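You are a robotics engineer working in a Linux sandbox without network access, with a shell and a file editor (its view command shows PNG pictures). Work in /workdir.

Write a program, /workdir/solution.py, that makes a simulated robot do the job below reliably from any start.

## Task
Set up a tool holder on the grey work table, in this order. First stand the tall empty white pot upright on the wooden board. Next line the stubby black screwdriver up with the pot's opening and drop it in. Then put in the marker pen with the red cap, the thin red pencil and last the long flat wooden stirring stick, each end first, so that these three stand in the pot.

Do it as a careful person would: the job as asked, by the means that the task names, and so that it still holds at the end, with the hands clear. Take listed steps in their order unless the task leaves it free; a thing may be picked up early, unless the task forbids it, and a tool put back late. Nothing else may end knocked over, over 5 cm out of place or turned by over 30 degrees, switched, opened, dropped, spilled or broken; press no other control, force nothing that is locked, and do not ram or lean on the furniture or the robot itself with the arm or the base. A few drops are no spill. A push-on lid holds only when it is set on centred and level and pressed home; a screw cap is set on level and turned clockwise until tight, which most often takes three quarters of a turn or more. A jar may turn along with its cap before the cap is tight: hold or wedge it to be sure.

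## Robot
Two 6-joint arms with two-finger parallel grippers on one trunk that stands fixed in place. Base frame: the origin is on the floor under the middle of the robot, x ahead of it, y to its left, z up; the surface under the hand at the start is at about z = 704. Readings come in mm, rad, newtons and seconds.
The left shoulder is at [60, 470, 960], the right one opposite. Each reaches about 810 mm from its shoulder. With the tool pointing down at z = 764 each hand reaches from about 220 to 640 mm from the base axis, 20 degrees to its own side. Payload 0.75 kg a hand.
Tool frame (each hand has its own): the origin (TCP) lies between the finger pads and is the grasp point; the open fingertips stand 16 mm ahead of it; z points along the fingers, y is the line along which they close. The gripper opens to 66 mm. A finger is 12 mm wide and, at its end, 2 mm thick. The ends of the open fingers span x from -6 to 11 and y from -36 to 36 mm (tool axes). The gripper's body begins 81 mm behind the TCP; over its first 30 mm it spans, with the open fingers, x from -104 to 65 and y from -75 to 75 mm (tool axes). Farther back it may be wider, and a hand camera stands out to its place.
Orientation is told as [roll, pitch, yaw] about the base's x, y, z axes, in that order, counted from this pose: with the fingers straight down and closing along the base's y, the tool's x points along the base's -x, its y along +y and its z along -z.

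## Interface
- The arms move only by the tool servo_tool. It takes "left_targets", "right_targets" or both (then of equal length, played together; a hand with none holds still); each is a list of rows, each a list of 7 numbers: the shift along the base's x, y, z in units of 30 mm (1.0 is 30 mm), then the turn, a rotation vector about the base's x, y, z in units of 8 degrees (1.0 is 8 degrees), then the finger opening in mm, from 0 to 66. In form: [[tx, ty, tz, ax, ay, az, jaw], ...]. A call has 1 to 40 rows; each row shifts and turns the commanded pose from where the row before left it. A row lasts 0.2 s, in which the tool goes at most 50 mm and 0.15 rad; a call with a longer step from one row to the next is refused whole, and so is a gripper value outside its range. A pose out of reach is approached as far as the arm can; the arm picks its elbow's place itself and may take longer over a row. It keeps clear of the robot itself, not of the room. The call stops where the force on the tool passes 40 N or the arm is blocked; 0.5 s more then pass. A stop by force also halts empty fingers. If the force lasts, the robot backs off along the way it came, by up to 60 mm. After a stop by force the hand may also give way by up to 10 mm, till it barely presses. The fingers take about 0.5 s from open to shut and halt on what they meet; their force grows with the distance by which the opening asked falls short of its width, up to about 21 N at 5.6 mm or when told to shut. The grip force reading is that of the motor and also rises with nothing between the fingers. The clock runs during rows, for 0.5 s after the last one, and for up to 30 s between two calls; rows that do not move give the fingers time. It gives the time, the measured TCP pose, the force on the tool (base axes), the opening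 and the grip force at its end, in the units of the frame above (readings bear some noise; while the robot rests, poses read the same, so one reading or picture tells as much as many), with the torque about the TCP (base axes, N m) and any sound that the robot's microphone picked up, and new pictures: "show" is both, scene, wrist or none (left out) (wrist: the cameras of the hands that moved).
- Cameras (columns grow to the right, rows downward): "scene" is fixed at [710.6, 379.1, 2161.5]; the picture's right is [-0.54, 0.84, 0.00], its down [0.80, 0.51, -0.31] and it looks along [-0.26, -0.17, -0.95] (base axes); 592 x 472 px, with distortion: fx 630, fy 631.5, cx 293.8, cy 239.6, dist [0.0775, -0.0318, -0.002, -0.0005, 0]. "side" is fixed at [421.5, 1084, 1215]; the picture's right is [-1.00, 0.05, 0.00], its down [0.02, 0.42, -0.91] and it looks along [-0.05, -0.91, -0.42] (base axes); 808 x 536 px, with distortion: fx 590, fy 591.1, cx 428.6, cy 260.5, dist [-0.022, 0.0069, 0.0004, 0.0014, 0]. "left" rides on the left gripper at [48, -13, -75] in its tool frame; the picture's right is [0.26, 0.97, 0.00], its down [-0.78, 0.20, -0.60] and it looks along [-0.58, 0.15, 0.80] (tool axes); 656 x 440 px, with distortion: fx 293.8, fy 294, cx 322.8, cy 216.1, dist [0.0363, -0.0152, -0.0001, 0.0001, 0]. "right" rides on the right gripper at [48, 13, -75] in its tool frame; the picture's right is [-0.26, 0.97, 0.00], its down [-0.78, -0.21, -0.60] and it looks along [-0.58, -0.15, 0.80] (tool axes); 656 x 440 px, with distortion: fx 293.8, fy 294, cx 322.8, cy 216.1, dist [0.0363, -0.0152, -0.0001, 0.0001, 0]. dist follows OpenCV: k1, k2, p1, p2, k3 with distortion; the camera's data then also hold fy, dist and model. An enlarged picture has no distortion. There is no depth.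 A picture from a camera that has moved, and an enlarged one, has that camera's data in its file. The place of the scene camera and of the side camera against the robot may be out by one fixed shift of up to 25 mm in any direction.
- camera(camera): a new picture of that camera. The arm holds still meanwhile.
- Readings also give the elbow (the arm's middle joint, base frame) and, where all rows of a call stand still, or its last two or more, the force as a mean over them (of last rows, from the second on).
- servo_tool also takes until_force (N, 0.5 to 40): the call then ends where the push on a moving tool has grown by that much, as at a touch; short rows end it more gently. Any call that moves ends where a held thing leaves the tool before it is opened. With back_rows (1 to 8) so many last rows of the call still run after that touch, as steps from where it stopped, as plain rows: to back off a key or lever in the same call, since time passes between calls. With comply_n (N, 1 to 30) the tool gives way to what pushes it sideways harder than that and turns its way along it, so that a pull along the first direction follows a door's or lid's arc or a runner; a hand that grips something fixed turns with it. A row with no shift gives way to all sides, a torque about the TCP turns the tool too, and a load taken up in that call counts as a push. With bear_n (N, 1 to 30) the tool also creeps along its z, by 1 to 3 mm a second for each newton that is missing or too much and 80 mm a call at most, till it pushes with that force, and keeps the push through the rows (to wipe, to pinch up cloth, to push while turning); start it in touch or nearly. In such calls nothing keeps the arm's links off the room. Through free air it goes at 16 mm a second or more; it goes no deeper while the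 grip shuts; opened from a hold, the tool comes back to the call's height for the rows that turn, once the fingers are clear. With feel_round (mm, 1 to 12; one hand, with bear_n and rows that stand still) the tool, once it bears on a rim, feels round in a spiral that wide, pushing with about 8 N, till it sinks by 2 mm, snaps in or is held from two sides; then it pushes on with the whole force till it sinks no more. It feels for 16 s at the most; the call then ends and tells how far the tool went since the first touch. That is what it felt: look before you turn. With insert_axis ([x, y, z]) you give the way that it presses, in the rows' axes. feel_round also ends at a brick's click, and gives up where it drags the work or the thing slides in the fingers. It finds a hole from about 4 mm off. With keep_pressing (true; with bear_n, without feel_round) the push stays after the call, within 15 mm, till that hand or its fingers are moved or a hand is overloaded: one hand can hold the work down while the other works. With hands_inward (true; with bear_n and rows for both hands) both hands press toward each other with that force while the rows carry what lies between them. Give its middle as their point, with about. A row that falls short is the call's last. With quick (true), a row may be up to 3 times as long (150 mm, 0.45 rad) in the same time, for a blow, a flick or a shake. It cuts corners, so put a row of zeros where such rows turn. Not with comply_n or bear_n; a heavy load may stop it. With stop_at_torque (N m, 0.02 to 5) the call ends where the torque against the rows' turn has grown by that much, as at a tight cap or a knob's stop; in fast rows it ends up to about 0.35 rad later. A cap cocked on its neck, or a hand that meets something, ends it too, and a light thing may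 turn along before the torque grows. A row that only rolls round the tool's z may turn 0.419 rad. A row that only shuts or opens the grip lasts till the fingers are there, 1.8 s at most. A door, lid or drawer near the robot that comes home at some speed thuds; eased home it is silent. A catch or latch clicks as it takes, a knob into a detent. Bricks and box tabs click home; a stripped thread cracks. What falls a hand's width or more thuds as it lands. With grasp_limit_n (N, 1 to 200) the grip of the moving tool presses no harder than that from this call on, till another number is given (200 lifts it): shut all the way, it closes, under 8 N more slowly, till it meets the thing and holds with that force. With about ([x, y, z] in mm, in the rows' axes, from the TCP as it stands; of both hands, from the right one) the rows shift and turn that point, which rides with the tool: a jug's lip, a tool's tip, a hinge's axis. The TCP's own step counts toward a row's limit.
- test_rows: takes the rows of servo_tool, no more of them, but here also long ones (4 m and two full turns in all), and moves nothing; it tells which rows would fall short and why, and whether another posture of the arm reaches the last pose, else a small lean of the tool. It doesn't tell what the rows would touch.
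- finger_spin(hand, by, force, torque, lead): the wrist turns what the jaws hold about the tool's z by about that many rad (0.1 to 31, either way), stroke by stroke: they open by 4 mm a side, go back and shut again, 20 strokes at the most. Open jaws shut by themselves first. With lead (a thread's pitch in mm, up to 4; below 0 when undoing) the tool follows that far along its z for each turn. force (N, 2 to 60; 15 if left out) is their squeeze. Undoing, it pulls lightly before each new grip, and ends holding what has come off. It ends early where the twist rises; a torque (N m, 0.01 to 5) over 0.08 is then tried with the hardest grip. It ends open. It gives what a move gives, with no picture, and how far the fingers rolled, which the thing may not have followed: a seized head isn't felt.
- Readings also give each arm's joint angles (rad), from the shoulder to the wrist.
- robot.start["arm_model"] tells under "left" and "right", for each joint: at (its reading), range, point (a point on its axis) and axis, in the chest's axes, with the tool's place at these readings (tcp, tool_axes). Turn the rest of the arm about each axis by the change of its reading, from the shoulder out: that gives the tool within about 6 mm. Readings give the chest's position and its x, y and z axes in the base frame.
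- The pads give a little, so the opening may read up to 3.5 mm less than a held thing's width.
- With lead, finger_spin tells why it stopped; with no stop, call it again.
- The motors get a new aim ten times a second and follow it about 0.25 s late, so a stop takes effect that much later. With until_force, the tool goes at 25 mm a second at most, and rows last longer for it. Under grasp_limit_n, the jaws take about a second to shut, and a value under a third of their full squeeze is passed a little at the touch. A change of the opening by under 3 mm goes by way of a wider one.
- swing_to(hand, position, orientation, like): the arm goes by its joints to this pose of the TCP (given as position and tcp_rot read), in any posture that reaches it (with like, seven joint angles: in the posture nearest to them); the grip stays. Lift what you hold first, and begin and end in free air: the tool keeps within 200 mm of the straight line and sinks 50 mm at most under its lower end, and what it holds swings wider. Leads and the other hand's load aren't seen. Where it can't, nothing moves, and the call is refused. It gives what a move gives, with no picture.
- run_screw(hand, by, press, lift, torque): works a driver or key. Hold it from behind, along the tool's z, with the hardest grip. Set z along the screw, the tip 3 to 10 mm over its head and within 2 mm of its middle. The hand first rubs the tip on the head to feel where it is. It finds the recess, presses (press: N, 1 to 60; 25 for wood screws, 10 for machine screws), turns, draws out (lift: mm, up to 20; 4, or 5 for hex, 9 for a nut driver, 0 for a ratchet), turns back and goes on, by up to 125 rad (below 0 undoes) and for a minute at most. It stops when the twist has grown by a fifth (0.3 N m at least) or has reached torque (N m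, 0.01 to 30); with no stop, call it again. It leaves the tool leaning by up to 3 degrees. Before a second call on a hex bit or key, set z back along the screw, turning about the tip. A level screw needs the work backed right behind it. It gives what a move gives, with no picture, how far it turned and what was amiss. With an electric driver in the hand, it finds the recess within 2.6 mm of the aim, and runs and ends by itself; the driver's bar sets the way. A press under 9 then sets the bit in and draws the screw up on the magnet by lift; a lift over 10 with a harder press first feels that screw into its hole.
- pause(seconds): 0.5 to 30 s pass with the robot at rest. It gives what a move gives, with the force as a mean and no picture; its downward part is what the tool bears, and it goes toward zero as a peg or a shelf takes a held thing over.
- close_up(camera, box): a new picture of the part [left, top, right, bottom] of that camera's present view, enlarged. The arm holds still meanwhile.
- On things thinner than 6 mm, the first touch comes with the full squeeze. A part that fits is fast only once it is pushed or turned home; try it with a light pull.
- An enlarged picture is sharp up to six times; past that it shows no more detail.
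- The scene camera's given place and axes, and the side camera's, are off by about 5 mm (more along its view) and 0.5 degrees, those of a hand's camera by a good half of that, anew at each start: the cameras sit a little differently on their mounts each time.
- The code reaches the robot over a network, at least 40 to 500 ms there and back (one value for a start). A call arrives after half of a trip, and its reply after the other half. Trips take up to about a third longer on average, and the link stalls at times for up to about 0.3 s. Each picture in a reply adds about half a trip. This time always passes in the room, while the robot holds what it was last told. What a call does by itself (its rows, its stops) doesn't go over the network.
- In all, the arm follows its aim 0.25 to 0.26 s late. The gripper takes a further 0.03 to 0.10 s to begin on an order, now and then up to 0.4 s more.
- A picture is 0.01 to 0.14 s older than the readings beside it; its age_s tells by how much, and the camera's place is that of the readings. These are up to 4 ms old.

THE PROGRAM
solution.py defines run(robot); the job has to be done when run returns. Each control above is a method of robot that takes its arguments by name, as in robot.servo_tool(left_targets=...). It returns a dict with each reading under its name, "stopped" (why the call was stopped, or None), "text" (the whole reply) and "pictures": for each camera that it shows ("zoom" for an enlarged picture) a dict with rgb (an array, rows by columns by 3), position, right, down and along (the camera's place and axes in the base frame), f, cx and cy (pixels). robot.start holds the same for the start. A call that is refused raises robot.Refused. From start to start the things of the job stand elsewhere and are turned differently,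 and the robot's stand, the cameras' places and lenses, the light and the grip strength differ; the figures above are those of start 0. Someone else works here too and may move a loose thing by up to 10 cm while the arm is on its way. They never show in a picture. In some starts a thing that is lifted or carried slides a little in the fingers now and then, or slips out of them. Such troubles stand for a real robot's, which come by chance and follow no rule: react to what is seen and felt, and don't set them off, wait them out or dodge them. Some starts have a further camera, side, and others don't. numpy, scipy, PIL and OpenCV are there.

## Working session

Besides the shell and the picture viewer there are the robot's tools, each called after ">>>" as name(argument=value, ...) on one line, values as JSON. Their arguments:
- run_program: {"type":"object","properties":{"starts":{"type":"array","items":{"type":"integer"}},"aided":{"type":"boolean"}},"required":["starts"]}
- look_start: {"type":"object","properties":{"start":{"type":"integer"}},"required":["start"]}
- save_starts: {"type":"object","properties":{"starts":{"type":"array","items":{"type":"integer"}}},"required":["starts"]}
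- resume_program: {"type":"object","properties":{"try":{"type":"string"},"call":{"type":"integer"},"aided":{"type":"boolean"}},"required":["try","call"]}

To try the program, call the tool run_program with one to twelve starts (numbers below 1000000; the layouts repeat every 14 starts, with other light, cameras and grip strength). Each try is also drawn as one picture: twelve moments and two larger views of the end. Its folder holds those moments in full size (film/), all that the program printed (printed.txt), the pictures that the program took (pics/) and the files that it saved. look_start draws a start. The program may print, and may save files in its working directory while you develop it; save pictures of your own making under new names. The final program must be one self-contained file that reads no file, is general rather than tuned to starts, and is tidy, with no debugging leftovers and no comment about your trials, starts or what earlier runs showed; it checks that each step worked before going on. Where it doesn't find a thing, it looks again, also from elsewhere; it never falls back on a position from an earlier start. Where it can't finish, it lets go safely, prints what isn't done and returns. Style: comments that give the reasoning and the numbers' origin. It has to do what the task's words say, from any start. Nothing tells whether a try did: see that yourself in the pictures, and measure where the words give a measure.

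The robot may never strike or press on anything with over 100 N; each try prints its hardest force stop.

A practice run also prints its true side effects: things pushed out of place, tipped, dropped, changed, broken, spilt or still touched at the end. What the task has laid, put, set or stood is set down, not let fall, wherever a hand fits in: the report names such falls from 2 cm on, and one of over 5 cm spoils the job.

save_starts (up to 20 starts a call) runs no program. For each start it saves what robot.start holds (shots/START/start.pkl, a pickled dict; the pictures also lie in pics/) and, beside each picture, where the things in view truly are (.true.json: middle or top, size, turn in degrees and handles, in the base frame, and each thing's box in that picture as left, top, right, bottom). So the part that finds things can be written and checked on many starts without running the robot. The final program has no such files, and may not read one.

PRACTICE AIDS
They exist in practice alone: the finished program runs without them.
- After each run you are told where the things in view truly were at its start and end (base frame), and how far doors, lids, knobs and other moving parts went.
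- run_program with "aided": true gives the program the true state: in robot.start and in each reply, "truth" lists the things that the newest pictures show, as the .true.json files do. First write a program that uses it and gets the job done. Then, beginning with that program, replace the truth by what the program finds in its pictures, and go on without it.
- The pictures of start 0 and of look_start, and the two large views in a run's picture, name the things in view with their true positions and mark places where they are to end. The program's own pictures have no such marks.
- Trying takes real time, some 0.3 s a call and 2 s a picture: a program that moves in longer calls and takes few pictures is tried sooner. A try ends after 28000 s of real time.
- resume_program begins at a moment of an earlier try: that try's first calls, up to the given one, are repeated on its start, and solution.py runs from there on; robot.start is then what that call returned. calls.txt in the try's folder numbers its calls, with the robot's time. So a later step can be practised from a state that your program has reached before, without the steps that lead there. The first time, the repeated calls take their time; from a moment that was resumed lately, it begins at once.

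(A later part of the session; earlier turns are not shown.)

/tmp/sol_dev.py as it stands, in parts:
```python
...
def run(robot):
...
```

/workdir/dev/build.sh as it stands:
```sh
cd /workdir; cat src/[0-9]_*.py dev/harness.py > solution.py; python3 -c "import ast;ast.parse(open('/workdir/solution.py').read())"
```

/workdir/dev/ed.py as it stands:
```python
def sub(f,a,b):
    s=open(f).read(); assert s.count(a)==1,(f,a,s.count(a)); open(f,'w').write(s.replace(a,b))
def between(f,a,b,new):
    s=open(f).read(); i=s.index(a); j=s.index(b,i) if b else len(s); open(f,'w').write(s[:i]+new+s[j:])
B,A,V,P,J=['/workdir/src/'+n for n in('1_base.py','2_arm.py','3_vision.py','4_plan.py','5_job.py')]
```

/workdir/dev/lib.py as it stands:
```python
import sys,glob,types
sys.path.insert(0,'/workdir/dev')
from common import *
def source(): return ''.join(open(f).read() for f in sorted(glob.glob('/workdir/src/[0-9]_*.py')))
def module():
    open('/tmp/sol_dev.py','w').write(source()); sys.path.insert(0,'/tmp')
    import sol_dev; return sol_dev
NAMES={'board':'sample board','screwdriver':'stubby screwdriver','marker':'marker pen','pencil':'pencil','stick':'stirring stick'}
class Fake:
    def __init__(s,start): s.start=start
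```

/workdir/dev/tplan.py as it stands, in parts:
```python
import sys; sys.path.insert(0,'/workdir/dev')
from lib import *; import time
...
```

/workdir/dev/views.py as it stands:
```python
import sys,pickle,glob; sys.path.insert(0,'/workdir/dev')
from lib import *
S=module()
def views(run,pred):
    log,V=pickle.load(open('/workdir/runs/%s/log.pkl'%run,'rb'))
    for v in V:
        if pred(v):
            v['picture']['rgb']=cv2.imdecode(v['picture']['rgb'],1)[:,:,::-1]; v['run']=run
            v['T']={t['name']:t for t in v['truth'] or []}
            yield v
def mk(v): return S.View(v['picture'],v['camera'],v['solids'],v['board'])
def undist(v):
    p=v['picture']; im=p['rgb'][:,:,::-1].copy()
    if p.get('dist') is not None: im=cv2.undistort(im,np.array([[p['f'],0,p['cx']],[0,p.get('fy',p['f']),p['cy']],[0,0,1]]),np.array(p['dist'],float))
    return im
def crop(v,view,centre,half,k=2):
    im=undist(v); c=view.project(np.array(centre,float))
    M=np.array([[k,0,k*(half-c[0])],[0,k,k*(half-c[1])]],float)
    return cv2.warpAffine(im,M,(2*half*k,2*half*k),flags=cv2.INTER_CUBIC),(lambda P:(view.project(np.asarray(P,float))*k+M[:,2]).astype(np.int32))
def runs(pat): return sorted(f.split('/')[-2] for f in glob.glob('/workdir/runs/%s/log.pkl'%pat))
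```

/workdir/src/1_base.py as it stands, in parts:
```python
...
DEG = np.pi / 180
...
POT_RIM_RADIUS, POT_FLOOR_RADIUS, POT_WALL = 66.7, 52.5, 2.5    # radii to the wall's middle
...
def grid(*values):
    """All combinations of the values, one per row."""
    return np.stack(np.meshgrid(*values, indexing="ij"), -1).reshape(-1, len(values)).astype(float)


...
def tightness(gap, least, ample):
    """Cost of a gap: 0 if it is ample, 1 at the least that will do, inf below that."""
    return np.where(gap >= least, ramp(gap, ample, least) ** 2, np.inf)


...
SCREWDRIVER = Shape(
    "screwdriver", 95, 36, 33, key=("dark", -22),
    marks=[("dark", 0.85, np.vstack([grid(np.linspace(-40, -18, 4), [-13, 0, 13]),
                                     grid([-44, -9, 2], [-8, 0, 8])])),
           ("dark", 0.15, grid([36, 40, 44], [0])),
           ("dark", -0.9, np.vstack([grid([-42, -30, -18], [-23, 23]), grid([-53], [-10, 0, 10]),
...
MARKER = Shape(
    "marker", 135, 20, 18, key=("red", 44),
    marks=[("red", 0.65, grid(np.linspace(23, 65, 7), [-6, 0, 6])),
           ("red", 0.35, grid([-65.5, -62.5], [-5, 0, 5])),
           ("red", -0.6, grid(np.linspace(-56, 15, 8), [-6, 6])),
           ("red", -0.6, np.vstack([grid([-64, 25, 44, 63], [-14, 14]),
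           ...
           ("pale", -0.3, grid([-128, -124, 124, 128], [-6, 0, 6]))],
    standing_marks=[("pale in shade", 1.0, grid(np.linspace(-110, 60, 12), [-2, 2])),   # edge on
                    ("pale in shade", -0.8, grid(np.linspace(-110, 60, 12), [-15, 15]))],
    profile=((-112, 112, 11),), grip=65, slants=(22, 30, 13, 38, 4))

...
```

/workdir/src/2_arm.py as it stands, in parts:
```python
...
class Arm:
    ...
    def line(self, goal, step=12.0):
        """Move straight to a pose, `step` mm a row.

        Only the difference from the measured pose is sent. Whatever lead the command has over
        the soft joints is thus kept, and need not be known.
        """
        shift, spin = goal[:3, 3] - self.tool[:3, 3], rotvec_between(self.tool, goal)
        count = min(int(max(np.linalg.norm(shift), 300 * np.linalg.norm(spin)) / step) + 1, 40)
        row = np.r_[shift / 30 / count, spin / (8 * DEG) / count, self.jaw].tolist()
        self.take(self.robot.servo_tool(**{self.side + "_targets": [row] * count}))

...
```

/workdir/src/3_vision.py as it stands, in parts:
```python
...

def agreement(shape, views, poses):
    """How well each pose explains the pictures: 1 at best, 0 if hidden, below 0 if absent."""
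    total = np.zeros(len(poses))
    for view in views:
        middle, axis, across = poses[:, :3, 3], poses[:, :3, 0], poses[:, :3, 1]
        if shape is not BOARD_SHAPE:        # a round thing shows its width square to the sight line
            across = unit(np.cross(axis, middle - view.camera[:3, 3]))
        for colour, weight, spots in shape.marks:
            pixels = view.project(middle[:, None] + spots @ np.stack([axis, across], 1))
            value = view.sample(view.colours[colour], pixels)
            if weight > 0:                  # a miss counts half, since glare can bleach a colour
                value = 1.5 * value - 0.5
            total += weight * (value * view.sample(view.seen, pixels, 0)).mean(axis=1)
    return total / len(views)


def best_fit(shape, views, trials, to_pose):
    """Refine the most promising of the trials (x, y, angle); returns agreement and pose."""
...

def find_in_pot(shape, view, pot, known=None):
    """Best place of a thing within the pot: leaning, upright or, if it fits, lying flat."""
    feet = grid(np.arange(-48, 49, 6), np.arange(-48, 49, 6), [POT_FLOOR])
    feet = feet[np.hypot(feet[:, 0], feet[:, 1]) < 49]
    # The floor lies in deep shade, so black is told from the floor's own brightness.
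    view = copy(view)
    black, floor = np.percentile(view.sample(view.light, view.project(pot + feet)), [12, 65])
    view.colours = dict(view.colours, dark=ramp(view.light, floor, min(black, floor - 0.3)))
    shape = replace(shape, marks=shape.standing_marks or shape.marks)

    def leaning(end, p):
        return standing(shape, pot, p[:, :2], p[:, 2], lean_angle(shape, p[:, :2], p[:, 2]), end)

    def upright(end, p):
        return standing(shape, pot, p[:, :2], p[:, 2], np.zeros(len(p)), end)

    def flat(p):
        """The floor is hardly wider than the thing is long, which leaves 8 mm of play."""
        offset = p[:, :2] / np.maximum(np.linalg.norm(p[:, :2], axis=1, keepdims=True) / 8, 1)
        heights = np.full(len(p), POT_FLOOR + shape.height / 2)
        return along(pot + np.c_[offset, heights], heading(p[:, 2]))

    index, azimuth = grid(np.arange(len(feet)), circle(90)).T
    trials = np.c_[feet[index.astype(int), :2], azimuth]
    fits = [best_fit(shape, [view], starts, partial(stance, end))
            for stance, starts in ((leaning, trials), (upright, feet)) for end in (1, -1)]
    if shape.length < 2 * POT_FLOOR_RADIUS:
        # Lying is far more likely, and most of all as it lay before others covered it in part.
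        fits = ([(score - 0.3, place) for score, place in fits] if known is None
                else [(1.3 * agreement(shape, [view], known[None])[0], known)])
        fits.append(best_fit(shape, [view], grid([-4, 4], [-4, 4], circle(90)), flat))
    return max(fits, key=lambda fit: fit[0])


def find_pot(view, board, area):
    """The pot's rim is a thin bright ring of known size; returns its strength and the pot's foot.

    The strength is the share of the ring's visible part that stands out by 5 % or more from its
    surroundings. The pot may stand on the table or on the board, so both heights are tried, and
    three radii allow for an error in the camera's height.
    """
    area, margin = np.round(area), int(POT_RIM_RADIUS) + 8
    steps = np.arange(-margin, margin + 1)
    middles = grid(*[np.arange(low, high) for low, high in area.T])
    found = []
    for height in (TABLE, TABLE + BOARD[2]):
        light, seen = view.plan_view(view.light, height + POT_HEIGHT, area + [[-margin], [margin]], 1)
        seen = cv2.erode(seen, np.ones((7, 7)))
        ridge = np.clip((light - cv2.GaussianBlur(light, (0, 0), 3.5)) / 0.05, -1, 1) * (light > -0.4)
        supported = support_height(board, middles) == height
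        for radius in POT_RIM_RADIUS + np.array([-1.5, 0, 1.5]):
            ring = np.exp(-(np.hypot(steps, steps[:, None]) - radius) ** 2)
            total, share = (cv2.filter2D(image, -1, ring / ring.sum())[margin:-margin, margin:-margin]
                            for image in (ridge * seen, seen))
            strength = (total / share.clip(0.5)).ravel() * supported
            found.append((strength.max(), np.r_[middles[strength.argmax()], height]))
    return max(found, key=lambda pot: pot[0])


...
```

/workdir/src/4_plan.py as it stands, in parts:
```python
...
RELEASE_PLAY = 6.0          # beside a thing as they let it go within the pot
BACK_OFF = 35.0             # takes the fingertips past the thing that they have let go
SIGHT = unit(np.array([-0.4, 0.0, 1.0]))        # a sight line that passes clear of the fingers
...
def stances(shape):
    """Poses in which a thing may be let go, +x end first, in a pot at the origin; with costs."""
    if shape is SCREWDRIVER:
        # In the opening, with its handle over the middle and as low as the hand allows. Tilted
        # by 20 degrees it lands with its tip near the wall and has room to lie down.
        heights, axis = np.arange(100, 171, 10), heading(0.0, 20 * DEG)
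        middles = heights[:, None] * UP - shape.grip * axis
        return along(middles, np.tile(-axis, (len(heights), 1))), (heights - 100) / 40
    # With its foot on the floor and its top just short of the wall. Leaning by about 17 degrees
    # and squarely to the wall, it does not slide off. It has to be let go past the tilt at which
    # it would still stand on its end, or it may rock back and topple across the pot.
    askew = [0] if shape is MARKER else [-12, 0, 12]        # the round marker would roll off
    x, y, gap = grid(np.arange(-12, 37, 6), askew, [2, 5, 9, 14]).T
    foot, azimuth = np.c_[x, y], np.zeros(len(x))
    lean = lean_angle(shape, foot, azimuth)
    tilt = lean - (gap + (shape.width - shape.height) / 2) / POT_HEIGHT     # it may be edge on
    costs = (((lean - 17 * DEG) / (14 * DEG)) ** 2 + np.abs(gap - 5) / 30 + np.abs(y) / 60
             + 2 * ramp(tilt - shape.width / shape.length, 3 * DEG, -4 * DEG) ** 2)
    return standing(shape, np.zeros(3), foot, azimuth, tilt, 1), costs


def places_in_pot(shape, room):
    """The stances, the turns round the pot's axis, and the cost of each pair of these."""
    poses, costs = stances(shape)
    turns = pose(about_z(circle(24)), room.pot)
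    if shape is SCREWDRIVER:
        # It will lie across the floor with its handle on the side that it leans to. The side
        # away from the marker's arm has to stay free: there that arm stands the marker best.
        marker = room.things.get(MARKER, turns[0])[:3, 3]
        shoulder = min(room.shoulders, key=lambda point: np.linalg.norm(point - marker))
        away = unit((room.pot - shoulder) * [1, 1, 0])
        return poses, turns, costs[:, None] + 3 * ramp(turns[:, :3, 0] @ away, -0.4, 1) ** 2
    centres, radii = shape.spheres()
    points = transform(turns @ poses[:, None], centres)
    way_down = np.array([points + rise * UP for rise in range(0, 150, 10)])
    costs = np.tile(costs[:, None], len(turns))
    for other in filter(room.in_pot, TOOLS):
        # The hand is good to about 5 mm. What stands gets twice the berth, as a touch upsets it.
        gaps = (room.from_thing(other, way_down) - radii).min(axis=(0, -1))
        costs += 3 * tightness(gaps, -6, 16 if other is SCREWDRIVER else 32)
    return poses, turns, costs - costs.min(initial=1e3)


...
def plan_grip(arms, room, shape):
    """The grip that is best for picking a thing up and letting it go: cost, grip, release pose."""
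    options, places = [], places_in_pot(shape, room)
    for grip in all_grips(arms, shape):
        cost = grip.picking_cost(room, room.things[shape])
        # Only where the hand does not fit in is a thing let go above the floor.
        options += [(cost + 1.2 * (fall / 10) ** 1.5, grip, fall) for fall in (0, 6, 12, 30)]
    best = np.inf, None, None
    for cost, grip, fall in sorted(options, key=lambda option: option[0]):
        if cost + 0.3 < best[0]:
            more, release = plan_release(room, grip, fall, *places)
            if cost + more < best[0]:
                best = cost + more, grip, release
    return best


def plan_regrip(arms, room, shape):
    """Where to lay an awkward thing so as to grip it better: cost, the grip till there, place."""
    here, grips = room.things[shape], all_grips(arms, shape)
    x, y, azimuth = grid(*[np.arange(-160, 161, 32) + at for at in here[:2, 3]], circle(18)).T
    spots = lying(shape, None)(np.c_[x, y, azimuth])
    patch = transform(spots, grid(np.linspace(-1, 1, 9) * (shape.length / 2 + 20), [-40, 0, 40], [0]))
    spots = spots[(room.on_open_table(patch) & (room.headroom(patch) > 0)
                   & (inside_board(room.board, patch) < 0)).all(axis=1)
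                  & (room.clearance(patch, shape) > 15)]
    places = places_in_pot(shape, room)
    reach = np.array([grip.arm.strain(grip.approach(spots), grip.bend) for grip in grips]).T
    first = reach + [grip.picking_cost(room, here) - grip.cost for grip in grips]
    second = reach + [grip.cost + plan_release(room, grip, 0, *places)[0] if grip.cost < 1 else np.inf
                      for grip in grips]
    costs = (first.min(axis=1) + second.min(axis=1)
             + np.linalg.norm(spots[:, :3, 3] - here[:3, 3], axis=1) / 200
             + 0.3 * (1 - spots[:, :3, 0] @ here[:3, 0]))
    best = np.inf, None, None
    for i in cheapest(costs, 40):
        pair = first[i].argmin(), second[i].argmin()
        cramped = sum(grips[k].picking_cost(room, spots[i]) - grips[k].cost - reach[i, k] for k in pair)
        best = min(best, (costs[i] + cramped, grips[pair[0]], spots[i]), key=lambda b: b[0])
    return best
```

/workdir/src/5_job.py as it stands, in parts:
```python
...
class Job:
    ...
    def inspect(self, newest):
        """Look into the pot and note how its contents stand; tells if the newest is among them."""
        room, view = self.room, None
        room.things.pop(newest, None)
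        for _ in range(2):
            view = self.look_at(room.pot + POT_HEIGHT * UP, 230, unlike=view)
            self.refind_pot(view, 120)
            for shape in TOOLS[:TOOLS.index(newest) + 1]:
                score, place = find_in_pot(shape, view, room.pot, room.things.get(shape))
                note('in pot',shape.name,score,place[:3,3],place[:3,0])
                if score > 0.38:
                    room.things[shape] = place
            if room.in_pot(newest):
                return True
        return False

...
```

```bash
cd /workdir; cat > /tmp/e.py <<'EOF'
import sys; sys.path.insert(0,'/workdir/dev')
from ed import *
sub(V,'''    fits = [best_fit(shape, [view], starts, partial(stance, end))
            for stance, starts in ((leaning, trials), (upright, feet)) for end in (1, -1)]
    if shape.length < 2 * POT_FLOOR_RADIUS:
''','''    fits = [best_fit(shape, [view], trials, partial(leaning, end)) for end in (1, -1)]
    if shape is MARKER:         # its ends are wide enough to stand on
        fits += [best_fit(shape, [view], feet, partial(upright, end)) for end in (1, -1)]
    if shape is SCREWDRIVER:
''')
sub(P,"shape.width / shape.length, 3 * DEG, -4 * DEG)","shape.width / shape.length, 6 * DEG, -3 * DEG)")
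sub(P,"for fall in (0, 6, 12, 30)]","for fall in FALLS]")
sub(P,"BACK_OFF = 35.0 ","FALLS = (0, 6, 12, 17, 30)  # heights over the pot's floor at which a thing may be let go\nBACK_OFF = 35.0 ")
sub(P,"np.arange(-160, 161, 32)","np.arange(-256, 257, 32)")
EOF
python3 /tmp/e.py;  sh dev/build.sh; (python3 dev/tplan.py 8 0 1 2 3  > /tmp/a.txt & python3 dev/tinpot.py '013*' > /tmp/b.txt; wait); cat /tmp/a.txt | grep -v "scr " | sed 's/\[[^]]*\] \[[^]]*\] tilt/tilt/; s/\[[^]]*\] \[[^]]*\] off/off/' | cut -c1-110; cat /tmp/b.txt | cut -c4-16,42-
```

```text
8 pot left [550.  37. 716.] off 0 0.3s
   regrip? 5.4 inf [ 458. -258.] [-1.    0.05] None
   mar r c5.38 slant 45 cl 9 tilt 9 az -165 z 89 gap 4 foot 13 11.2s
   pen r c1.94 slant 45 cl 34 tilt 7 az -105 z 90 gap 12 foot 12 3.5s
   sti l c0.85 slant 13 cl 166 tilt 10 az 75 z 123 gap 21 foot 11 1.1s
0 pot left [458.  29. 716.] off 0 0.3s
   regrip? 4.9 4.1 [ 353. -187.] [-1.   -0.09] (array([ 385., -315.]), array([-1.,  0.]))
   mar r c2.15 slant -31 cl 20 tilt 12 az 30 z 78 gap 5 foot 6 1.2s
   regrip? 2.6 0.9 [ 505. -195.] [-0.98 -0.17] (array([ 505., -195.]), array([-0.94,  0.34]))
   pen r c0.81 slant 30 cl 55 tilt 7 az 105 z 90 gap 14 foot 12 10.3s
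   sti l c0.70 slant 13 cl 293 tilt 10 az -75 z 123 gap 25 foot 11 0.8s
1 pot left [389.  36. 716.] off 0 0.2s
   regrip? 7.2 2.0 [ 430. -120.] [1. 0.] (array([ 430., -184.]), array([ 0.5 , -0.87]))
   mar r c0.86 slant 38 cl 30 tilt 12 az 75 z 72 gap 5 foot 7 7.3s
   pen r c1.73 slant 45 cl 107 tilt 8 az 180 z 90 gap 13 foot 16 1.0s
   sti l c0.37 slant 22 cl 206 tilt 7 az -120 z 124 gap 17 foot 11 0.9s
2 pot left [381. 100. 716.] off 0 0.3s
   mar r c2.41 slant -31 cl 42 tilt 13 az 45 z 78 gap 9 foot 1 1.9s
   pen r c1.15 slant 22 cl 100 tilt 9 az -75 z 96 gap 13 foot 21 1.2s
   sti l c0.39 slant 22 cl 249 tilt 7 az 105 z 124 gap 38 foot 11 0.9s
3 pot left [415. -41. 716.] off 0 0.2s
   mar r c1.22 slant 38 cl 36 tilt 13 az 30 z 72 gap 9 foot 2 0.9s
   pen r c0.58 slant 30 cl 19 tilt 8 az -90 z 90 gap 13 foot 16 1.1s
   sti l c0.17 slant 22 cl 202 tilt 7 az 90 z 124 gap 41 foot 11 0.9s
_start21 149  | (-0.19)                | (-0.07)                | (-0.02)                1.4s
_start21 190  | (-0.08)                | ( 0.00)                | ( 0.00)                1.3s
_start21 241  | 0.98  -1   0   0 y  -7 | ( 0.34)                | ( 0.34)                1.2s
_start21 307  | 0.88   0   2  -1 y  -2 | 0.71   8   7   5 y  -0 | ( 0.33)                1.3s
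_start21 358  | 0.61  -9  -3   8 y   7 | 0.62  16  11   9 y   1 | 0.64   8  -6   0 y  54 1.3s
_start21 365  | 0.58 -11  -4   9 y   9 | 0.70   8   5   5 y   0 | 0.30  20  28 -10 y  89 1.3s
_start21 399  | 0.58 -10  -3   9 y   9 | 0.74   7   5   5 y   1 | 0.33 -76   5 -10 y -56 1.3s
_start21 433  | 0.55  14  14   9 y-173 | 0.67   4   3   3 y-178 | 0.37  16  17  -9 y  63 1.3s
_start21 467  | 0.79   0   2   0 y  -2 | 0.74   6   6   4 y  -0 | 0.40 -48  -5 -21 y  75 1.2s
_start22 150  | ( 0.00)                | ( 0.00)                | ( 0.34)                1.3s
_start22 206  | 0.97   4   2   0 y   4 | ( 0.27)                | ( 0.40)                1.3s
_start22 243  | 0.96   4   3   0 y  -3 | ( 0.26)                | ( 0.39)                1.7s
_start22 308  | 0.94   4   3   0 y   3 | 0.83   0   1   0 y  -3 | ( 0.39)                1.3s
_start22 366  | 0.98   0  -2  -1 y   3 | 0.44  -1   0   0 y   1 | 0.91  -0  -3  -4 y  -3 1.2s
_start24 149  | (-0.03)                | ( 0.00)                | ( 0.00)                1.2s
_start24 200  | 0.87  -4  -0  -0 y   4 | ( 0.06)                | ( 0.39)                1.2s
_start24 253  | 0.85  -4   0  -0 y   4 | 0.75   1 -11   2 y  26 | ( 0.18)                1.2s
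_start24 313  | 0.81  -3  -0  -0 y   5 | 0.78   0 -11   2 y  30 | 1.00  -6  -8  -0 y   1 1.3s
_start25 186  | (-0.07)                | ( 0.00)                | ( 0.26)                1.3s
_start25 240  | 0.43 -17  23   0 y-125 | (-0.00)                | ( 0.15)                1.3s
_start25 293  | 0.46  23  -0  -8 y  34 | 0.82  10   1   3 y  -8 | ( 0.29)                1.2s
_start26 159  | ( 0.02)                | ( 0.00)                | ( 0.10)                1.2s
_start26 209  | 0.77  -2   0  -0 y   3 | ( 0.14)                | ( 0.28)                1.2s
_start26 288  | 0.87  -3  -0  -0 y  -6 | 0.85   1   5   1 y   2 | ( 0.16)                1.2s
_start26 348  | 0.84  -2   2  -0 y  -1 | 0.84   0   5   1 y   6 | 0.32  -6  -3  -5 y  -2 1.2s
_start28 156  | ( 0.00)                | ( 0.00)                | ( 0.17)                1.3s
_start28 213  | 0.94  -5  -2   0 y  -2 | ( 0.37)                | ( 0.22)                1.2s
_start28 270  | 0.94  -2  -1   0 y  -2 | 0.85  -6  -4   2 y  -3 | ( 0.28)                1.2s
_start28 324  | 0.67  -1  -2   0 y -10 | 0.81  -5  -8   2 y -29 | 0.99   1  -5   1 y -31 1.2s
```

```bash
cd /workdir; cat > /tmp/e.py <<'EOF'
import sys; sys.path.insert(0,'/workdir/dev')
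from ed import *
s=open(V).read(); i=s.index("def find_in_pot"); j=s.index("def find_pot")
t=s[i:j].replace("    shape = replace(shape,","    looks = replace(shape,").replace("best_fit(shape,","best_fit(looks,").replace("agreement(shape,","agreement(looks,")
open(V,'w').write(s[:i]+t+s[j:])
between(B,'    standing_marks=[("pale','    profile=((-112','''    standing_marks=[("pale in shade", 1.0, grid(np.linspace(-65, 65, 12), [-2, 2])),    # edge on
                    ("pale in shade", -0.8, grid(np.linspace(-65, 65, 12), [-15, 15]))],
''')
sub(P,"costs += 3 * tightness(gaps, -6, 16 if other is SCREWDRIVER else 32)","costs += 5 * tightness(gaps, -6, 14 if other is SCREWDRIVER else 30)")
EOF
python3 /tmp/e.py;  sh dev/build.sh; (python3 dev/tinpot.py '011*'  > /tmp/a.txt & python3 dev/tinpot.py '013*' > /tmp/b.txt; wait); cat /tmp/a.txt /tmp/b.txt | cut -c4-16,42-
```

```text
_start0  147  | ( 0.03)                | ( 0.00)                | ( 0.23)                1.2s
_start0  183  | (-0.01)                | ( 0.00)                | ( 0.21)                1.1s
_start0  231  | 0.83  -0   4  -0 y   5 | ( 0.28)                | ( 0.16)                1.2s
_start0  288  | 0.82   2   3   0 y   6 | 0.91  -1  -1  -0 y   1 | ( 0.23)                1.1s
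_start0  347  | 0.98   1   1  -1 y   2 | 0.68   0  -1  -0 y   1 | 0.94  -5   2   4 y  20 1.2s
_start15 153  | ( 0.00)                | ( 0.00)                | ( 0.15)                1.2s
_start15 215  | 0.87   1  -4  -1 y  -0 | ( 0.00)                | ( 0.18)                1.2s
_start15 268  | 0.86   2  -3  -1 y  -1 | 0.85   1  -8   1 y   6 | ( 0.26)                1.2s
_start15 318  | 0.98  -2   1  -0 y   0 | 0.78   3  -5   2 y   7 | 0.95  -1  -0  -8 y -19 1.2s
_start6  141  | ( 0.00)                | ( 0.00)                | ( 0.17)                1.1s
_start6  235  | 1.00  -2  -2   1 y  -1 | ( 0.17)                | ( 0.18)                1.1s
_start6  299  | 1.00  -0  -3   1 y  -1 | 0.79   2   0  -0 y  -0 | ( 0.20)                1.2s
_start6  359  | 0.88  -1  -3  -0 y   1 | 0.76  -7   8   2 y-154 | 0.94 -10  -3   0 y -20 1.2s
_start9  145  | ( 0.00)                | ( 0.00)                | ( 0.12)                1.2s
_start9  242  | 0.96  -0  -3  -0 y  -4 | ( 0.27)                | ( 0.12)                1.2s
_start9  308  | 0.96  -0  -2  -0 y  -2 | 0.85  -5   6   1 y  -2 | ( 0.11)                1.1s
_start9  369  | 0.90   1  -3  -0 y  -2 | 0.85  -7   2   2 y   8 | 1.00  -8  -9   1 y  18 1.2s
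_start9  377  | 0.84   1  -2  -0 y  -2 | 0.85  -6   2   2 y  11 | 1.00  -5 -11   1 y   2 1.2s
_start21 149  | (-0.19)                | (-0.07)                | (-0.08)                1.1s
_start21 190  | ( 0.00)                | ( 0.00)                | ( 0.00)                1.1s
_start21 241  | 0.98  -1   0   0 y  -7 | ( 0.34)                | ( 0.29)                1.1s
_start21 307  | 0.88   0   2  -1 y  -2 | 0.71   8   7   5 y  -0 | ( 0.25)                1.1s
_start21 358  | 0.61  -9  -3   8 y   7 | 0.62  16  11   9 y   1 | 0.69   6  -7   0 y  41 1.1s
_start21 365  | 0.58 -11  -4   9 y   9 | 0.70   8   5   5 y   0 | 0.32  15  18 -11 y  62 1.1s
_start21 399  | 0.58 -10  -3   9 y   9 | 0.74   7   5   5 y   1 | 0.34   7  25 -21 y  72 1.1s
_start21 433  | 0.55  14  14   9 y-173 | 0.67   4   3   3 y-178 | 0.36  15  17 -10 y  68 1.1s
_start21 467  | 0.79   0   2   0 y  -2 | 0.74   6   6   4 y  -0 | 0.33  15  18 -12 y  68 1.1s
_start22 150  | ( 0.00)                | ( 0.00)                | ( 0.25)                1.1s
_start22 206  | 0.97   4   2   0 y   4 | ( 0.27)                | ( 0.37)                1.1s
_start22 243  | 0.96   4   3   0 y  -3 | ( 0.26)                | ( 0.39)                1.1s
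_start22 308  | 0.94   4   3   0 y   3 | 0.83   0   1   0 y  -3 | ( 0.37)                1.1s
_start22 366  | 0.98   0  -2  -1 y   3 | 0.44  -1   0   0 y   1 | 0.98  -1  13  10 y  85 1.1s
_start24 149  | (-0.03)                | ( 0.00)                | ( 0.00)                1.1s
_start24 200  | 0.87  -4  -0  -0 y   4 | ( 0.06)                | ( 0.31)                1.1s
_start24 253  | 0.85  -4   0  -0 y   4 | 0.75   1 -11   2 y  26 | ( 0.21)                1.1s
_start24 313  | 0.81  -3  -0  -0 y   5 | 0.78   0 -11   2 y  30 | 1.00  -7  -7   0 y  -2 1.1s
_start25 186  | ( 0.00)                | ( 0.00)                | ( 0.14)                1.1s
_start25 240  | 0.70   5  -5   0 y-125 | (-0.00)                | ( 0.14)                1.1s
_start25 293  | 0.75   5  -4   0 y-126 | 0.82  10   1   3 y  -8 | ( 0.26)                1.1s
_start26 159  | ( 0.02)                | ( 0.00)                | ( 0.00)                1.1s
_start26 209  | 0.77  -2   0  -0 y   3 | ( 0.14)                | ( 0.24)                1.1s
_start26 288  | 0.87  -3  -0  -0 y  -6 | 0.85   1   5   1 y   2 | ( 0.01)                1.1s
_start26 348  | 0.84  -2   2  -0 y  -1 | 0.84   0   5   1 y   6 | 0.29  -2  -5  -6 y   9 1.1s
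_start28 156  | ( 0.02)                | ( 0.00)                | ( 0.07)                1.1s
_start28 213  | 0.94  -5  -2   0 y  -2 | ( 0.37)                | ( 0.19)                1.1s
_start28 270  | 0.94  -2  -1   0 y  -2 | 0.85  -6  -4   2 y  -3 | ( 0.31)                1.1s
_start28 324  | 0.67  -1  -2   0 y -10 | 0.81  -5  -8   2 y -29 | 0.99   2  -5   1 y -30 1.1s
```

```bash
cd /workdir; sed -i 's/if score > 0.38:/if score > 0.48:/' src/5_job.py; sh dev/build.sh
```

```text
(no output)
```

>>> run_program(starts=[25,21,22,20,23,27], aided=true)

```text
start 25: the program ran to its end; ended at 500 s after 374 calls; force stops 0; side effects: none; picture: runs/014_start25/film.png
truly, at the start (base frame, mm): mixing pot middle [386.0, 234.0, 769.0], turned -111.0 degrees; sample board middle [384.0, -40.0, 710.0], turned -22.0 degrees; stubby screwdriver middle [485.0, -446.0, 720.0], turned 116.0 degrees; marker pen middle [315.0, -263.0, 713.0], turned 98.0 degrees; pencil middle [522.0, -279.0, 708.0], turned 76.0 degrees; stirring stick middle [453.0, 461.0, 708.0], turned 38.0 degrees
truly, at the end (base frame, mm): mixing pot middle [388.0, -58.0, 781.0], turned -119.0 degrees; sample board middle [384.0, -40.0, 710.0], turned -22.0 degrees; stubby screwdriver middle [393.0, -60.0, 736.0], turned 118.0 degrees; marker pen middle [348.0, -47.0, 787.0], turned -11.0 degrees; pencil middle [439.0, -50.0, 804.0], turned 174.0 degrees; stirring stick middle [416.0, -13.0, 840.0], turned 97.0 degrees; lifter lever middle [359.0, -600.0, 766.0], turned to 48.0 degrees (shut 48.0, open 0.0); suction lifter middle [380.0, -600.0, 760.0], turned -90.0 degrees
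truly, parts that move: lifter lever turns from 48 (shut) to 0 (open) degrees: 48 at the start, 48 to 48 on the way, 48 at the end
Setback while putting in the stick: stopped in row 1 (left hand): the held thing left the tool; the commanded pose is now the measured one

start 21: the program ran to its end; ended at 363 s after 315 calls; force stops 0; side effects: none; picture: runs/014_start21/film.png
truly, at the start (base frame, mm): mixing pot middle [418.0, 339.0, 769.0], turned 97.0 degrees; sample board middle [345.0, 134.0, 710.0], turned 170.0 degrees; stubby screwdriver middle [305.0, -129.0, 720.0], turned -103.0 degrees; marker pen middle [389.0, -24.0, 713.0], turned 171.0 degrees; pencil middle [474.0, -193.0, 708.0], turned -103.0 degrees; stirring stick middle [359.0, 495.0, 708.0], turned -11.0 degrees
truly, at the end (base frame, mm): mixing pot middle [345.0, 150.0, 781.0], turned 100.0 degrees; sample board middle [345.0, 134.0, 710.0], turned 170.0 degrees; stubby screwdriver middle [351.0, 152.0, 736.0], turned -114.0 degrees; marker pen middle [306.0, 139.0, 787.0], turned -163.0 degrees; pencil middle [394.0, 137.0, 805.0], turned -2.0 degrees; stirring stick middle [308.0, 187.0, 840.0], turned 135.0 degrees; lifter lever middle [358.0, -600.0, 766.0], turned to 48.0 degrees (shut 48.0, open 0.0); suction lifter middle [380.0, -600.0, 760.0], turned -90.0 degrees
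truly, parts that move: lifter lever turns from 48 (shut) to 0 (open) degrees: 48 at the start, 48 to 48 on the way, 48 at the end

start 22: the program ran to its end; ended at 458 s after 356 calls; force stops 0; side effects: none; picture: runs/014_start22/film.png
truly, at the start (base frame, mm): mixing pot middle [427.0, 238.0, 769.0], turned 2.0 degrees; sample board middle [550.0, 37.0, 710.0], turned -12.0 degrees; stubby screwdriver middle [390.0, -435.0, 720.0], turned 63.0 degrees; marker pen middle [458.0, -258.0, 713.0], turned 177.0 degrees; pencil middle [463.0, -198.0, 708.0], turned 5.0 degrees; stirring stick middle [550.0, 337.0, 708.0], turned -1.0 degrees
truly, at the end (base frame, mm): mixing pot middle [521.0, 36.0, 781.0], turned -7.0 degrees; sample board middle [550.0, 37.0, 710.0], turned -12.0 degrees; stubby screwdriver middle [515.0, 42.0, 734.0], turned -105.0 degrees; marker pen middle [479.0, 21.0, 787.0], turned -156.0 degrees; pencil middle [557.0, 3.0, 804.0], turned 139.0 degrees; stirring stick middle [576.0, 39.0, 836.0], turned 152.0 degrees; lifter lever middle [459.0, -700.0, 766.0], turned to 48.0 degrees (shut 48.0, open 0.0); suction lifter middle [480.0, -700.0, 760.0], turned -90.0 degrees
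truly, parts that move: lifter lever turns from 48 (shut) to 0 (open) degrees: 48 at the start, 48 to 48 on the way, 48 at the end
Setback while putting in the screwdriver: stopped in row 9 (right hand): the held thing left the tool; the commanded pose is now the measured one

start 20: the program ran to its end; ended at 433 s after 404 calls; force stops 0; side effects: none; picture: runs/014_start20/film.png
truly, at the start (base frame, mm): mixing pot middle [486.0, 91.0, 769.0], turned 78.0 degrees; sample board middle [407.0, -137.0, 710.0], turned 2.0 degrees; stubby screwdriver middle [476.0, -505.0, 720.0], turned -134.0 degrees; marker pen middle [555.0, -293.0, 713.0], turned 162.0 degrees; pencil middle [361.0, -325.0, 708.0], turned -144.0 degrees; stirring stick middle [482.0, 283.0, 708.0], turned 10.0 degrees
truly, at the end (base frame, mm): mixing pot middle [403.0, -125.0, 781.0], turned 83.0 degrees; sample board middle [407.0, -137.0, 710.0], turned 2.0 degrees; stubby screwdriver middle [404.0, -130.0, 736.0], turned 124.0 degrees; marker pen middle [396.0, -88.0, 787.0], turned 123.0 degrees; pencil middle [422.0, -106.0, 789.0], turned -65.0 degrees; stirring stick middle [387.0, -167.0, 823.0], turned 105.0 degrees; lifter lever middle [408.0, -650.0, 766.0], turned to 48.0 degrees (shut 48.0, open 0.0); suction lifter middle [430.0, -650.0, 760.0], turned -90.0 degrees
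truly, parts that move: lifter lever turns from 48 (shut) to 0 (open) degrees: 48 at the start, 48 to 48 on the way, 48 at the end
Setback while putting in the screwdriver: the screwdriver is not where it was
Setback while putting in the marker: the fingers missed the marker

start 23: the program ran to its end; ended at 438 s after 365 calls; force stops 0; side effects: none; picture: runs/014_start23/film.png
truly, at the start (base frame, mm): mixing pot middle [460.0, 213.0, 769.0], turned -131.0 degrees; sample board middle [442.0, -13.0, 710.0], turned 4.0 degrees; stubby screwdriver middle [335.0, -377.0, 720.0], turned -41.0 degrees; marker pen middle [554.0, -194.0, 713.0], turned -62.0 degrees; pencil middle [365.0, -202.0, 708.0], turned -49.0 degrees; stirring stick middle [411.0, 364.0, 708.0], turned -8.0 degrees
truly, at the end (base frame, mm): mixing pot middle [445.0, -24.0, 781.0], turned -134.0 degrees; sample board middle [442.0, -13.0, 710.0], turned 4.0 degrees; stubby screwdriver middle [439.0, -32.0, 734.0], turned 117.0 degrees; marker pen middle [455.0, -33.0, 771.0], turned -118.0 degrees; pencil middle [396.0, -22.0, 803.0], turned -6.0 degrees; stirring stick middle [488.0, -31.0, 822.0], turned -44.0 degrees
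truly, parts that move: lifter lever turns from 48 (shut) to 0 (open) degrees: 48 at the start, 48 to 48 on the way, 48 at the end

start 27: the program ran to its end; ended at 386 s after 321 calls; force stops 0; side effects: none; picture: runs/014_start27/film.png
truly, at the start (base frame, mm): mixing pot middle [375.0, 244.0, 769.0], turned -174.0 degrees; sample board middle [400.0, 47.0, 710.0], turned 173.0 degrees; stubby screwdriver middle [352.0, -345.0, 720.0], turned -112.0 degrees; marker pen middle [355.0, -146.0, 713.0], turned -47.0 degrees; pencil middle [343.0, -235.0, 708.0], turned -8.0 degrees; stirring stick middle [458.0, 413.0, 708.0], turned 29.0 degrees
truly, at the end (base frame, mm): mixing pot middle [389.0, 51.0, 781.0], turned -171.0 degrees; sample board middle [400.0, 47.0, 710.0], turned 173.0 degrees; stubby screwdriver middle [388.0, 60.0, 737.0], turned -21.0 degrees; marker pen middle [389.0, 16.0, 786.0], turned 88.0 degrees; pencil middle [434.0, 78.0, 805.0], turned 32.0 degrees; stirring stick middle [368.0, 29.0, 814.0], turned 50.0 degrees; lifter lever middle [359.0, -600.0, 766.0], turned to 48.0 degrees (shut 48.0, open 0.0); suction lifter middle [380.0, -600.0, 760.0], turned -90.0 degrees
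truly, parts that move: lifter lever turns from 48 (shut) to 0 (open) degrees: 48 at the start, 48 to 48 on the way, 48 at the end
```

```bash
cd /workdir; cat > dev/s.sh <<'EOF'
# s.sh run...
for r in "$@"; do echo == $r; grep "PLAN\|^insert\|PEEK\|!!!!\|^hover pot" /workdir/runs/$r/notes.txt | awk '/PLAN marker/{p=1} p' | sed 's/\(pot \[[^]]*\]\)[^;]*; /\1 /; s/screw \(\[[^]]*\] y[^ ]*\)[^;]*; /s\1 /; s/  */ /g; s/\.0 / /g' | cut -c1-190 | grep -v "PEEK open\|^hover"; done
EOF
sh dev/s.sh 014_start20 014_start22 014_start23 014_start27; grep -h "^hover pot" runs/014*/notes.txt | cut -c1-60 | awk '{printf "%.2f %.2f %.2f | ",$3,$4,$5}'
```

```text
== 014_start20
PLAN marker right cost 3.39 end 1 slant 38 lean -0 goal [411.78 -89.5 787.92] [-0.05 -0.2 -0.98]
!!!!! putting in the marker: the fingers missed the marker
PLAN marker right cost 1.13 end -1 slant 38 lean 0 goal [411.78 -89.5 787.92] [0.05 0.2 0.98]
insert -0.4074327712127115 [-0.62 0.51 -0.41]
PEEK down pot [ 404 -125 781] s[ 404 -130 736] y125 pen [411 -90 787] y75 t77 [719 855];
PEEK clear pot [ 404 -125 781] s[ 404 -130 736] y125 pen [412 -87 787] y75 t75 [720 855];
PLAN pencil right cost 0.40 end 1 slant 30 lean -0 goal [ 451.67 -127. 805.54] [-0.16 0. -0.99]
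insert -2.1719931997783988 [ 0.45 -0.84 -2.17]
PEEK down pot [ 404 -125 781] s[ 404 -130 736] y125 pen [412 -87 787] y75 t75 [719 855]; penci [ 453 -126 805] y-176 t80 [719 890];
PEEK clear pot [ 403 -125 781] s[ 404 -130 736] y125 pen [412 -87 787] y76 t75 [720 855]; penci [ 455 -126 805] y-176 t79 [719 890];
PLAN stick left cost 0.84 end 1 slant 13 lean -0 goal [ 352.33 -140.31 839.52] [ 0.12 0.03 -0.99]
insert 3.3747202155293508 [-0.73 0.01 3.37]
PEEK down pot [ 403 -125 781] s[ 404 -130 736] y125 pen [414 -88 787] y68 t75 [719 855]; penci [ 455 -119 804] y-155 t78 [719 889]; stick [ 355 -138 840] y23 t85 [720 960];
PEEK clear pot [ 403 -125 781] s[ 404 -130 736] y124 pen [396 -88 787] y123 t79 [718 856]; penci [ 422 -106 789] y-65 t90 [719 859]; stick [ 387 -167 823] y105 t59 [720 927];
== 014_start22
PLAN marker right cost 5.65 end -1 slant 45 lean 0 goal [499.66 31.46 805.07] [-0.15 -0.04 0.99]
insert -5.294344688810497 [ 1.39 -0.03 -5.29]
PEEK down pot [537 45 781] s[531 52 734] y-108 pen [496 34 797] y-160 t99 [729 865];
PEEK clear pot [521 37 781] s[514 43 734] y-104 pen [479 22 787] y-156 t100 [719 856];
PLAN pencil right cost 1.48 end 1 slant 38 lean -0 goal [552.49 4.51 805.74] [-0.1 0.1 -0.99]
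insert -0.06408740706751814 [-0.53 -0.77 -0.06]
PEEK down pot [521 37 781] s[514 43 734] y-104 pen [479 22 787] y-155 t100 [719 856]; penci [548 7 805] y125 t86 [719 891];
PEEK clear pot [521 37 781] s[514 43 734] y-104 pen [479 22 787] y-156 t101 [719 856]; penci [557 4 804] y140 t80 [719 888];
PLAN stick left cost 0.87 end 1 slant 13 lean -0 goal [567.1 61.13 839.62] [-0.08 -0.08 -0.99]
insert 7.381489256421105 [1.6 0.48 7.38]
PEEK down pot [521 36 781] s[515 42 734] y-105 pen [479 21 788] y-157 t100 [719 856]; penci [557 3 804] y139 t80 [719 888]; stick [563 65 840] y-151 t84 [720 960];
PEEK clear pot [521 36 781] s[515 42 734] y-105 pen [479 21 787] y-156 t101 [719 856]; penci [557 3 804] y139 t80 [719 888]; stick [576 39 836] y152 t73 [720 952];
== 014_start23
PLAN marker right cost 1.04 end -1 slant 38 lean 0 goal [470.72 -11.11 787.92] [0.18 0.1 0.98]
insert 1.9772982229638956 [-0.02 0.21 1.98]
PEEK down pot [444 -27 781] s[438 -34 734] y115 pen [475 -10 787] y35 t77 [719 855];
PEEK clear pot [444 -27 781] s[438 -34 734] y115 pen [478 -9 787] y33 t74 [720 854];
PLAN pencil right cost 0.53 end 1 slant 30 lean -0 goal [397.3 -29. 805.74] [ 0.14 -0. -0.99]
insert 0.0504746179032054 [-1.56 -1.46 0.05]
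PEEK down pot [444 -27 781] s[438 -34 734] y115 pen [478 -9 787] y33 t74 [720 854]; penci [404 -28 805] y5 t85 [719 891];
PEEK clear pot [444 -27 781] s[438 -34 734] y115 pen [478 -9 787] y33 t74 [720 854]; penci [395 -24 803] y-6 t79 [719 888];
PLAN stick left cost 0.23 end -1 slant 22 lean 0 goal [452.79 20.61 839.62] [0.06 0.1 0.99]
insert -5.146805166723311 [-0.16 0.82 -5.15]
PEEK down pot [445 -24 781] s[439 -31 734] y116 pen [478 -7 787] y32 t74 [719 854]; penci [396 -22 803] y-6 t79 [719 888]; stick [456 24 841] y70 t88 [720 961];
PEEK clear pot [445 -24 781] s[439 -32 734] y117 pen [455 -33 771] y-118 t124 [716 826]; penci [396 -22 803] y-6 t79 [719 888]; stick [488 -31 822] y-44 t57 [720 924];
== 014_start27
PLAN marker left cost 1.70 end 1 slant 38 lean -0 goal [392. 18.21 787.83] [ 0. 0.22 -0.98]
insert 0.4475857767929483 [ 0.27 -0.53 0.45]
PEEK down pot [388 51 781] s[387 59 737] y-22 pen [389 20 787] y88 t76 [719 855];
PEEK clear pot [388 51 781] s[387 59 737] y-22 pen [389 16 786] y88 t72 [719 854];
PLAN pencil right cost 0.27 end -1 slant 30 lean 0 goal [435.02 76.84 805.54] [0.14 0.08 0.99]
insert -0.024530908657084183 [ 1.55 -1.01 -0.02]
PEEK down pot [388 51 781] s[387 59 737] y-22 pen [388 16 786] y88 t72 [719 854]; penci [430 76 806] y30 t81 [720 891];
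PEEK clear pot [388 51 781] s[387 59 737] y-22 pen [388 16 786] y88 t72 [719 854]; penci [433 78 805] y31 t79 [720 890];
PLAN stick left cost 0.67 end -1 slant 30 lean 0 goal [406.79 101.61 839.62] [0.06 0.1 0.99]
insert 5.960824192378482 [ 0.15 -1.03 5.96]
PEEK down pot [389 51 781] s[388 60 737] y-22 pen [389 16 786] y88 t72 [719 854]; penci [434 78 805] y31 t79 [720 890]; stick [401 101 840] y-126 t93 [720 961];
PEEK clear pot [389 51 781] s[388 60 737] y-22 pen [389 16 786] y88 t72 [719 854]; penci [434 78 805] y31 t79 [720 890]; stick [401 102 841] y-125 t93 [720 961];
0.67 0.97 0.97 | 0.64 0.98 0.98 | 0.81 0.98 0.98 | 0.81 0.90 0.90 | 0.72 0.92 0.92 | 0.50 0.85 0.85 | 0.58 0.96 0.96 | 1.00 0.85 0.85 | 0.53 0.96 0.96 | 0.83 0.92 0.92 | 0.53 0.88 0.88 | 0.44 0.79 0.79 | 0.78 0.95 0.95 | 0.75 0.96 0.96 | 0.89 0.96 0.96 | 0.89 0.93 0.93 | 0.58 0.97 0.97 | 0.67 0.98 0.98 | 0.61 0.97 0.97 | 0.69 0.97 0.97 | 0.50 0.89 0.89 | 0.44 0.81 0.81 | 0.61 0.96 0.96 | 1.00 0.87 0.87 | 
```

```bash
cd /workdir; for r in 22 20 23; do grep -B3 -A12 "^insert" runs/014_start$r/notes.txt | grep "servo\|^insert\|^--" | sed 's/servo_tool //; s/  */ /g' | awk '/^insert/{n++} n>=2||/zzz/' | cut -c1-120 | (if [ $r = 22 ]; then head -7; else tail -10; fi); done
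```

```text
insert -5.294344688810497 [ 1.39 -0.03 -5.29]
 #218 r 4 t282.1 [479. 35. 859.] [ 1.05 0.84 1.22 -1.2 0.66 1.6 ] F [-4. -6. 0.] P0.3 w 31.6 
 #220 r 3 t283.8 [478. 35. 858.] [ 1.05 0.84 1.22 -1.18 0.66 1.58] F [ 5. 8. -3.] P-2.8 w 32.0 
 #221 r 7 t285.9 [452. 25. 874.] [ 1.09 0.76 1.32 -1.17 0.7 1.58] F [12. 19. -8.] P-8.0 w 31.6 
 #222 r 4 t287.5 [451. 24. 912.] [ 1.09 0.69 1.3 -1.06 0.74 1.44] F [ 1. -1. -9.] P-7.7 w 31.6 
 #224 r 2 t289.2 [451. 24. 915.] [ 1.09 0.69 1.29 -1.06 0.75 1.44] F [ 0. -2. -9.] P-7.6 w 65.5 
--
--
 #383 l 1 t410.3 [ 367. -124. 918.] [ 0.87 0.86 1.22 1.7 0.87 -2.17] F [-0. 0. 8.] P6.2 w 21.0 
 #384 l 1 t411.1 [ 367. -124. 918.] [ 0.87 0.86 1.22 1.7 0.87 -2.18] F [-10. 12. 9.] P7.5 w 21.0 
 #385 l 1 t411.8 [ 367. -124. 918.] [ 0.87 0.86 1.21 1.69 0.87 -2.17] F [-5. 5. 5.] P4.0 w 21.0 
insert 3.3747202155293508 [-0.73 0.01 3.37]
 #387 l 4 t413.7 [ 366. -123. 914.] [ 0.87 0.87 1.21 1.67 0.87 -2.15] F [-6. 8. 4.] P3.1 w 34.0 
 #389 l 3 t415.0 [ 365. -122. 912.] [ 0.87 0.87 1.21 1.65 0.87 -2.12] F [-0. -1. -3.] P-2.8 w 34.0 
 #390 l 7 t417.0 [374. -91. 924.] [ 0.81 0.79 1.32 1.64 0.91 -2.14] F [ 15. -16. -8.] P-7.4 w 34.0 
 #391 l 4 t418.4 [373. -91. 963.] [ 0.81 0.72 1.3 1.56 0.91 -2.01] F [-1. 0. -9.] P-7.3 w 34.0 
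 #393 l 2 t419.6 [373. -91. 964.] [ 0.81 0.72 1.29 1.55 0.91 -2.01] F [ 1. -2. -8.] P-6.7 w 65.8 
--
 #349 l 1 t415.5 [452. 44. 897.] [ 1.11 0.67 1.5 -1.38 0.96 2.09] F [-5. 11. 2.] P2.7 w 21.1 
 #350 l 1 t416.4 [453. 43. 897.] [ 1.11 0.67 1.5 -1.39 0.96 2.1 ] F [-3. 5. 5.] P4.2 w 21.1 
 #351 l 1 t417.3 [453. 43. 896.] [ 1.11 0.68 1.5 -1.39 0.96 2.1 ] F [-6. 10. 5.] P4.4 w 21.1 
insert -5.146805166723311 [-0.16 0.82 -5.15]
 #353 l 4 t420.1 [453. 43. 896.] [ 1.11 0.68 1.5 -1.39 0.96 2.1 ] F [-1. 2. -0.] P0.0 w 34.7 
 #355 l 3 t421.7 [453. 41. 898.] [ 1.11 0.68 1.49 -1.37 0.96 2.07] F [-4. 7. -3.] P-1.8 w 34.7 
 #356 l 7 t424.1 [423. 41. 915.] [ 1.17 0.61 1.55 -1.33 1.01 2.06] F [ 7. -14. -7.] P-7.4 w 34.7 
 #357 l 4 t425.6 [422. 44. 955.] [ 1.17 0.53 1.53 -1.27 1.04 1.93] F [ 2. 0. -9.] P-7.9 w 34.7 
 #359 l 2 t428.0 [422. 44. 956.] [ 1.17 0.53 1.52 -1.27 1.04 1.94] F [-2. 4. 0.] P1.0 w 66.0 
```

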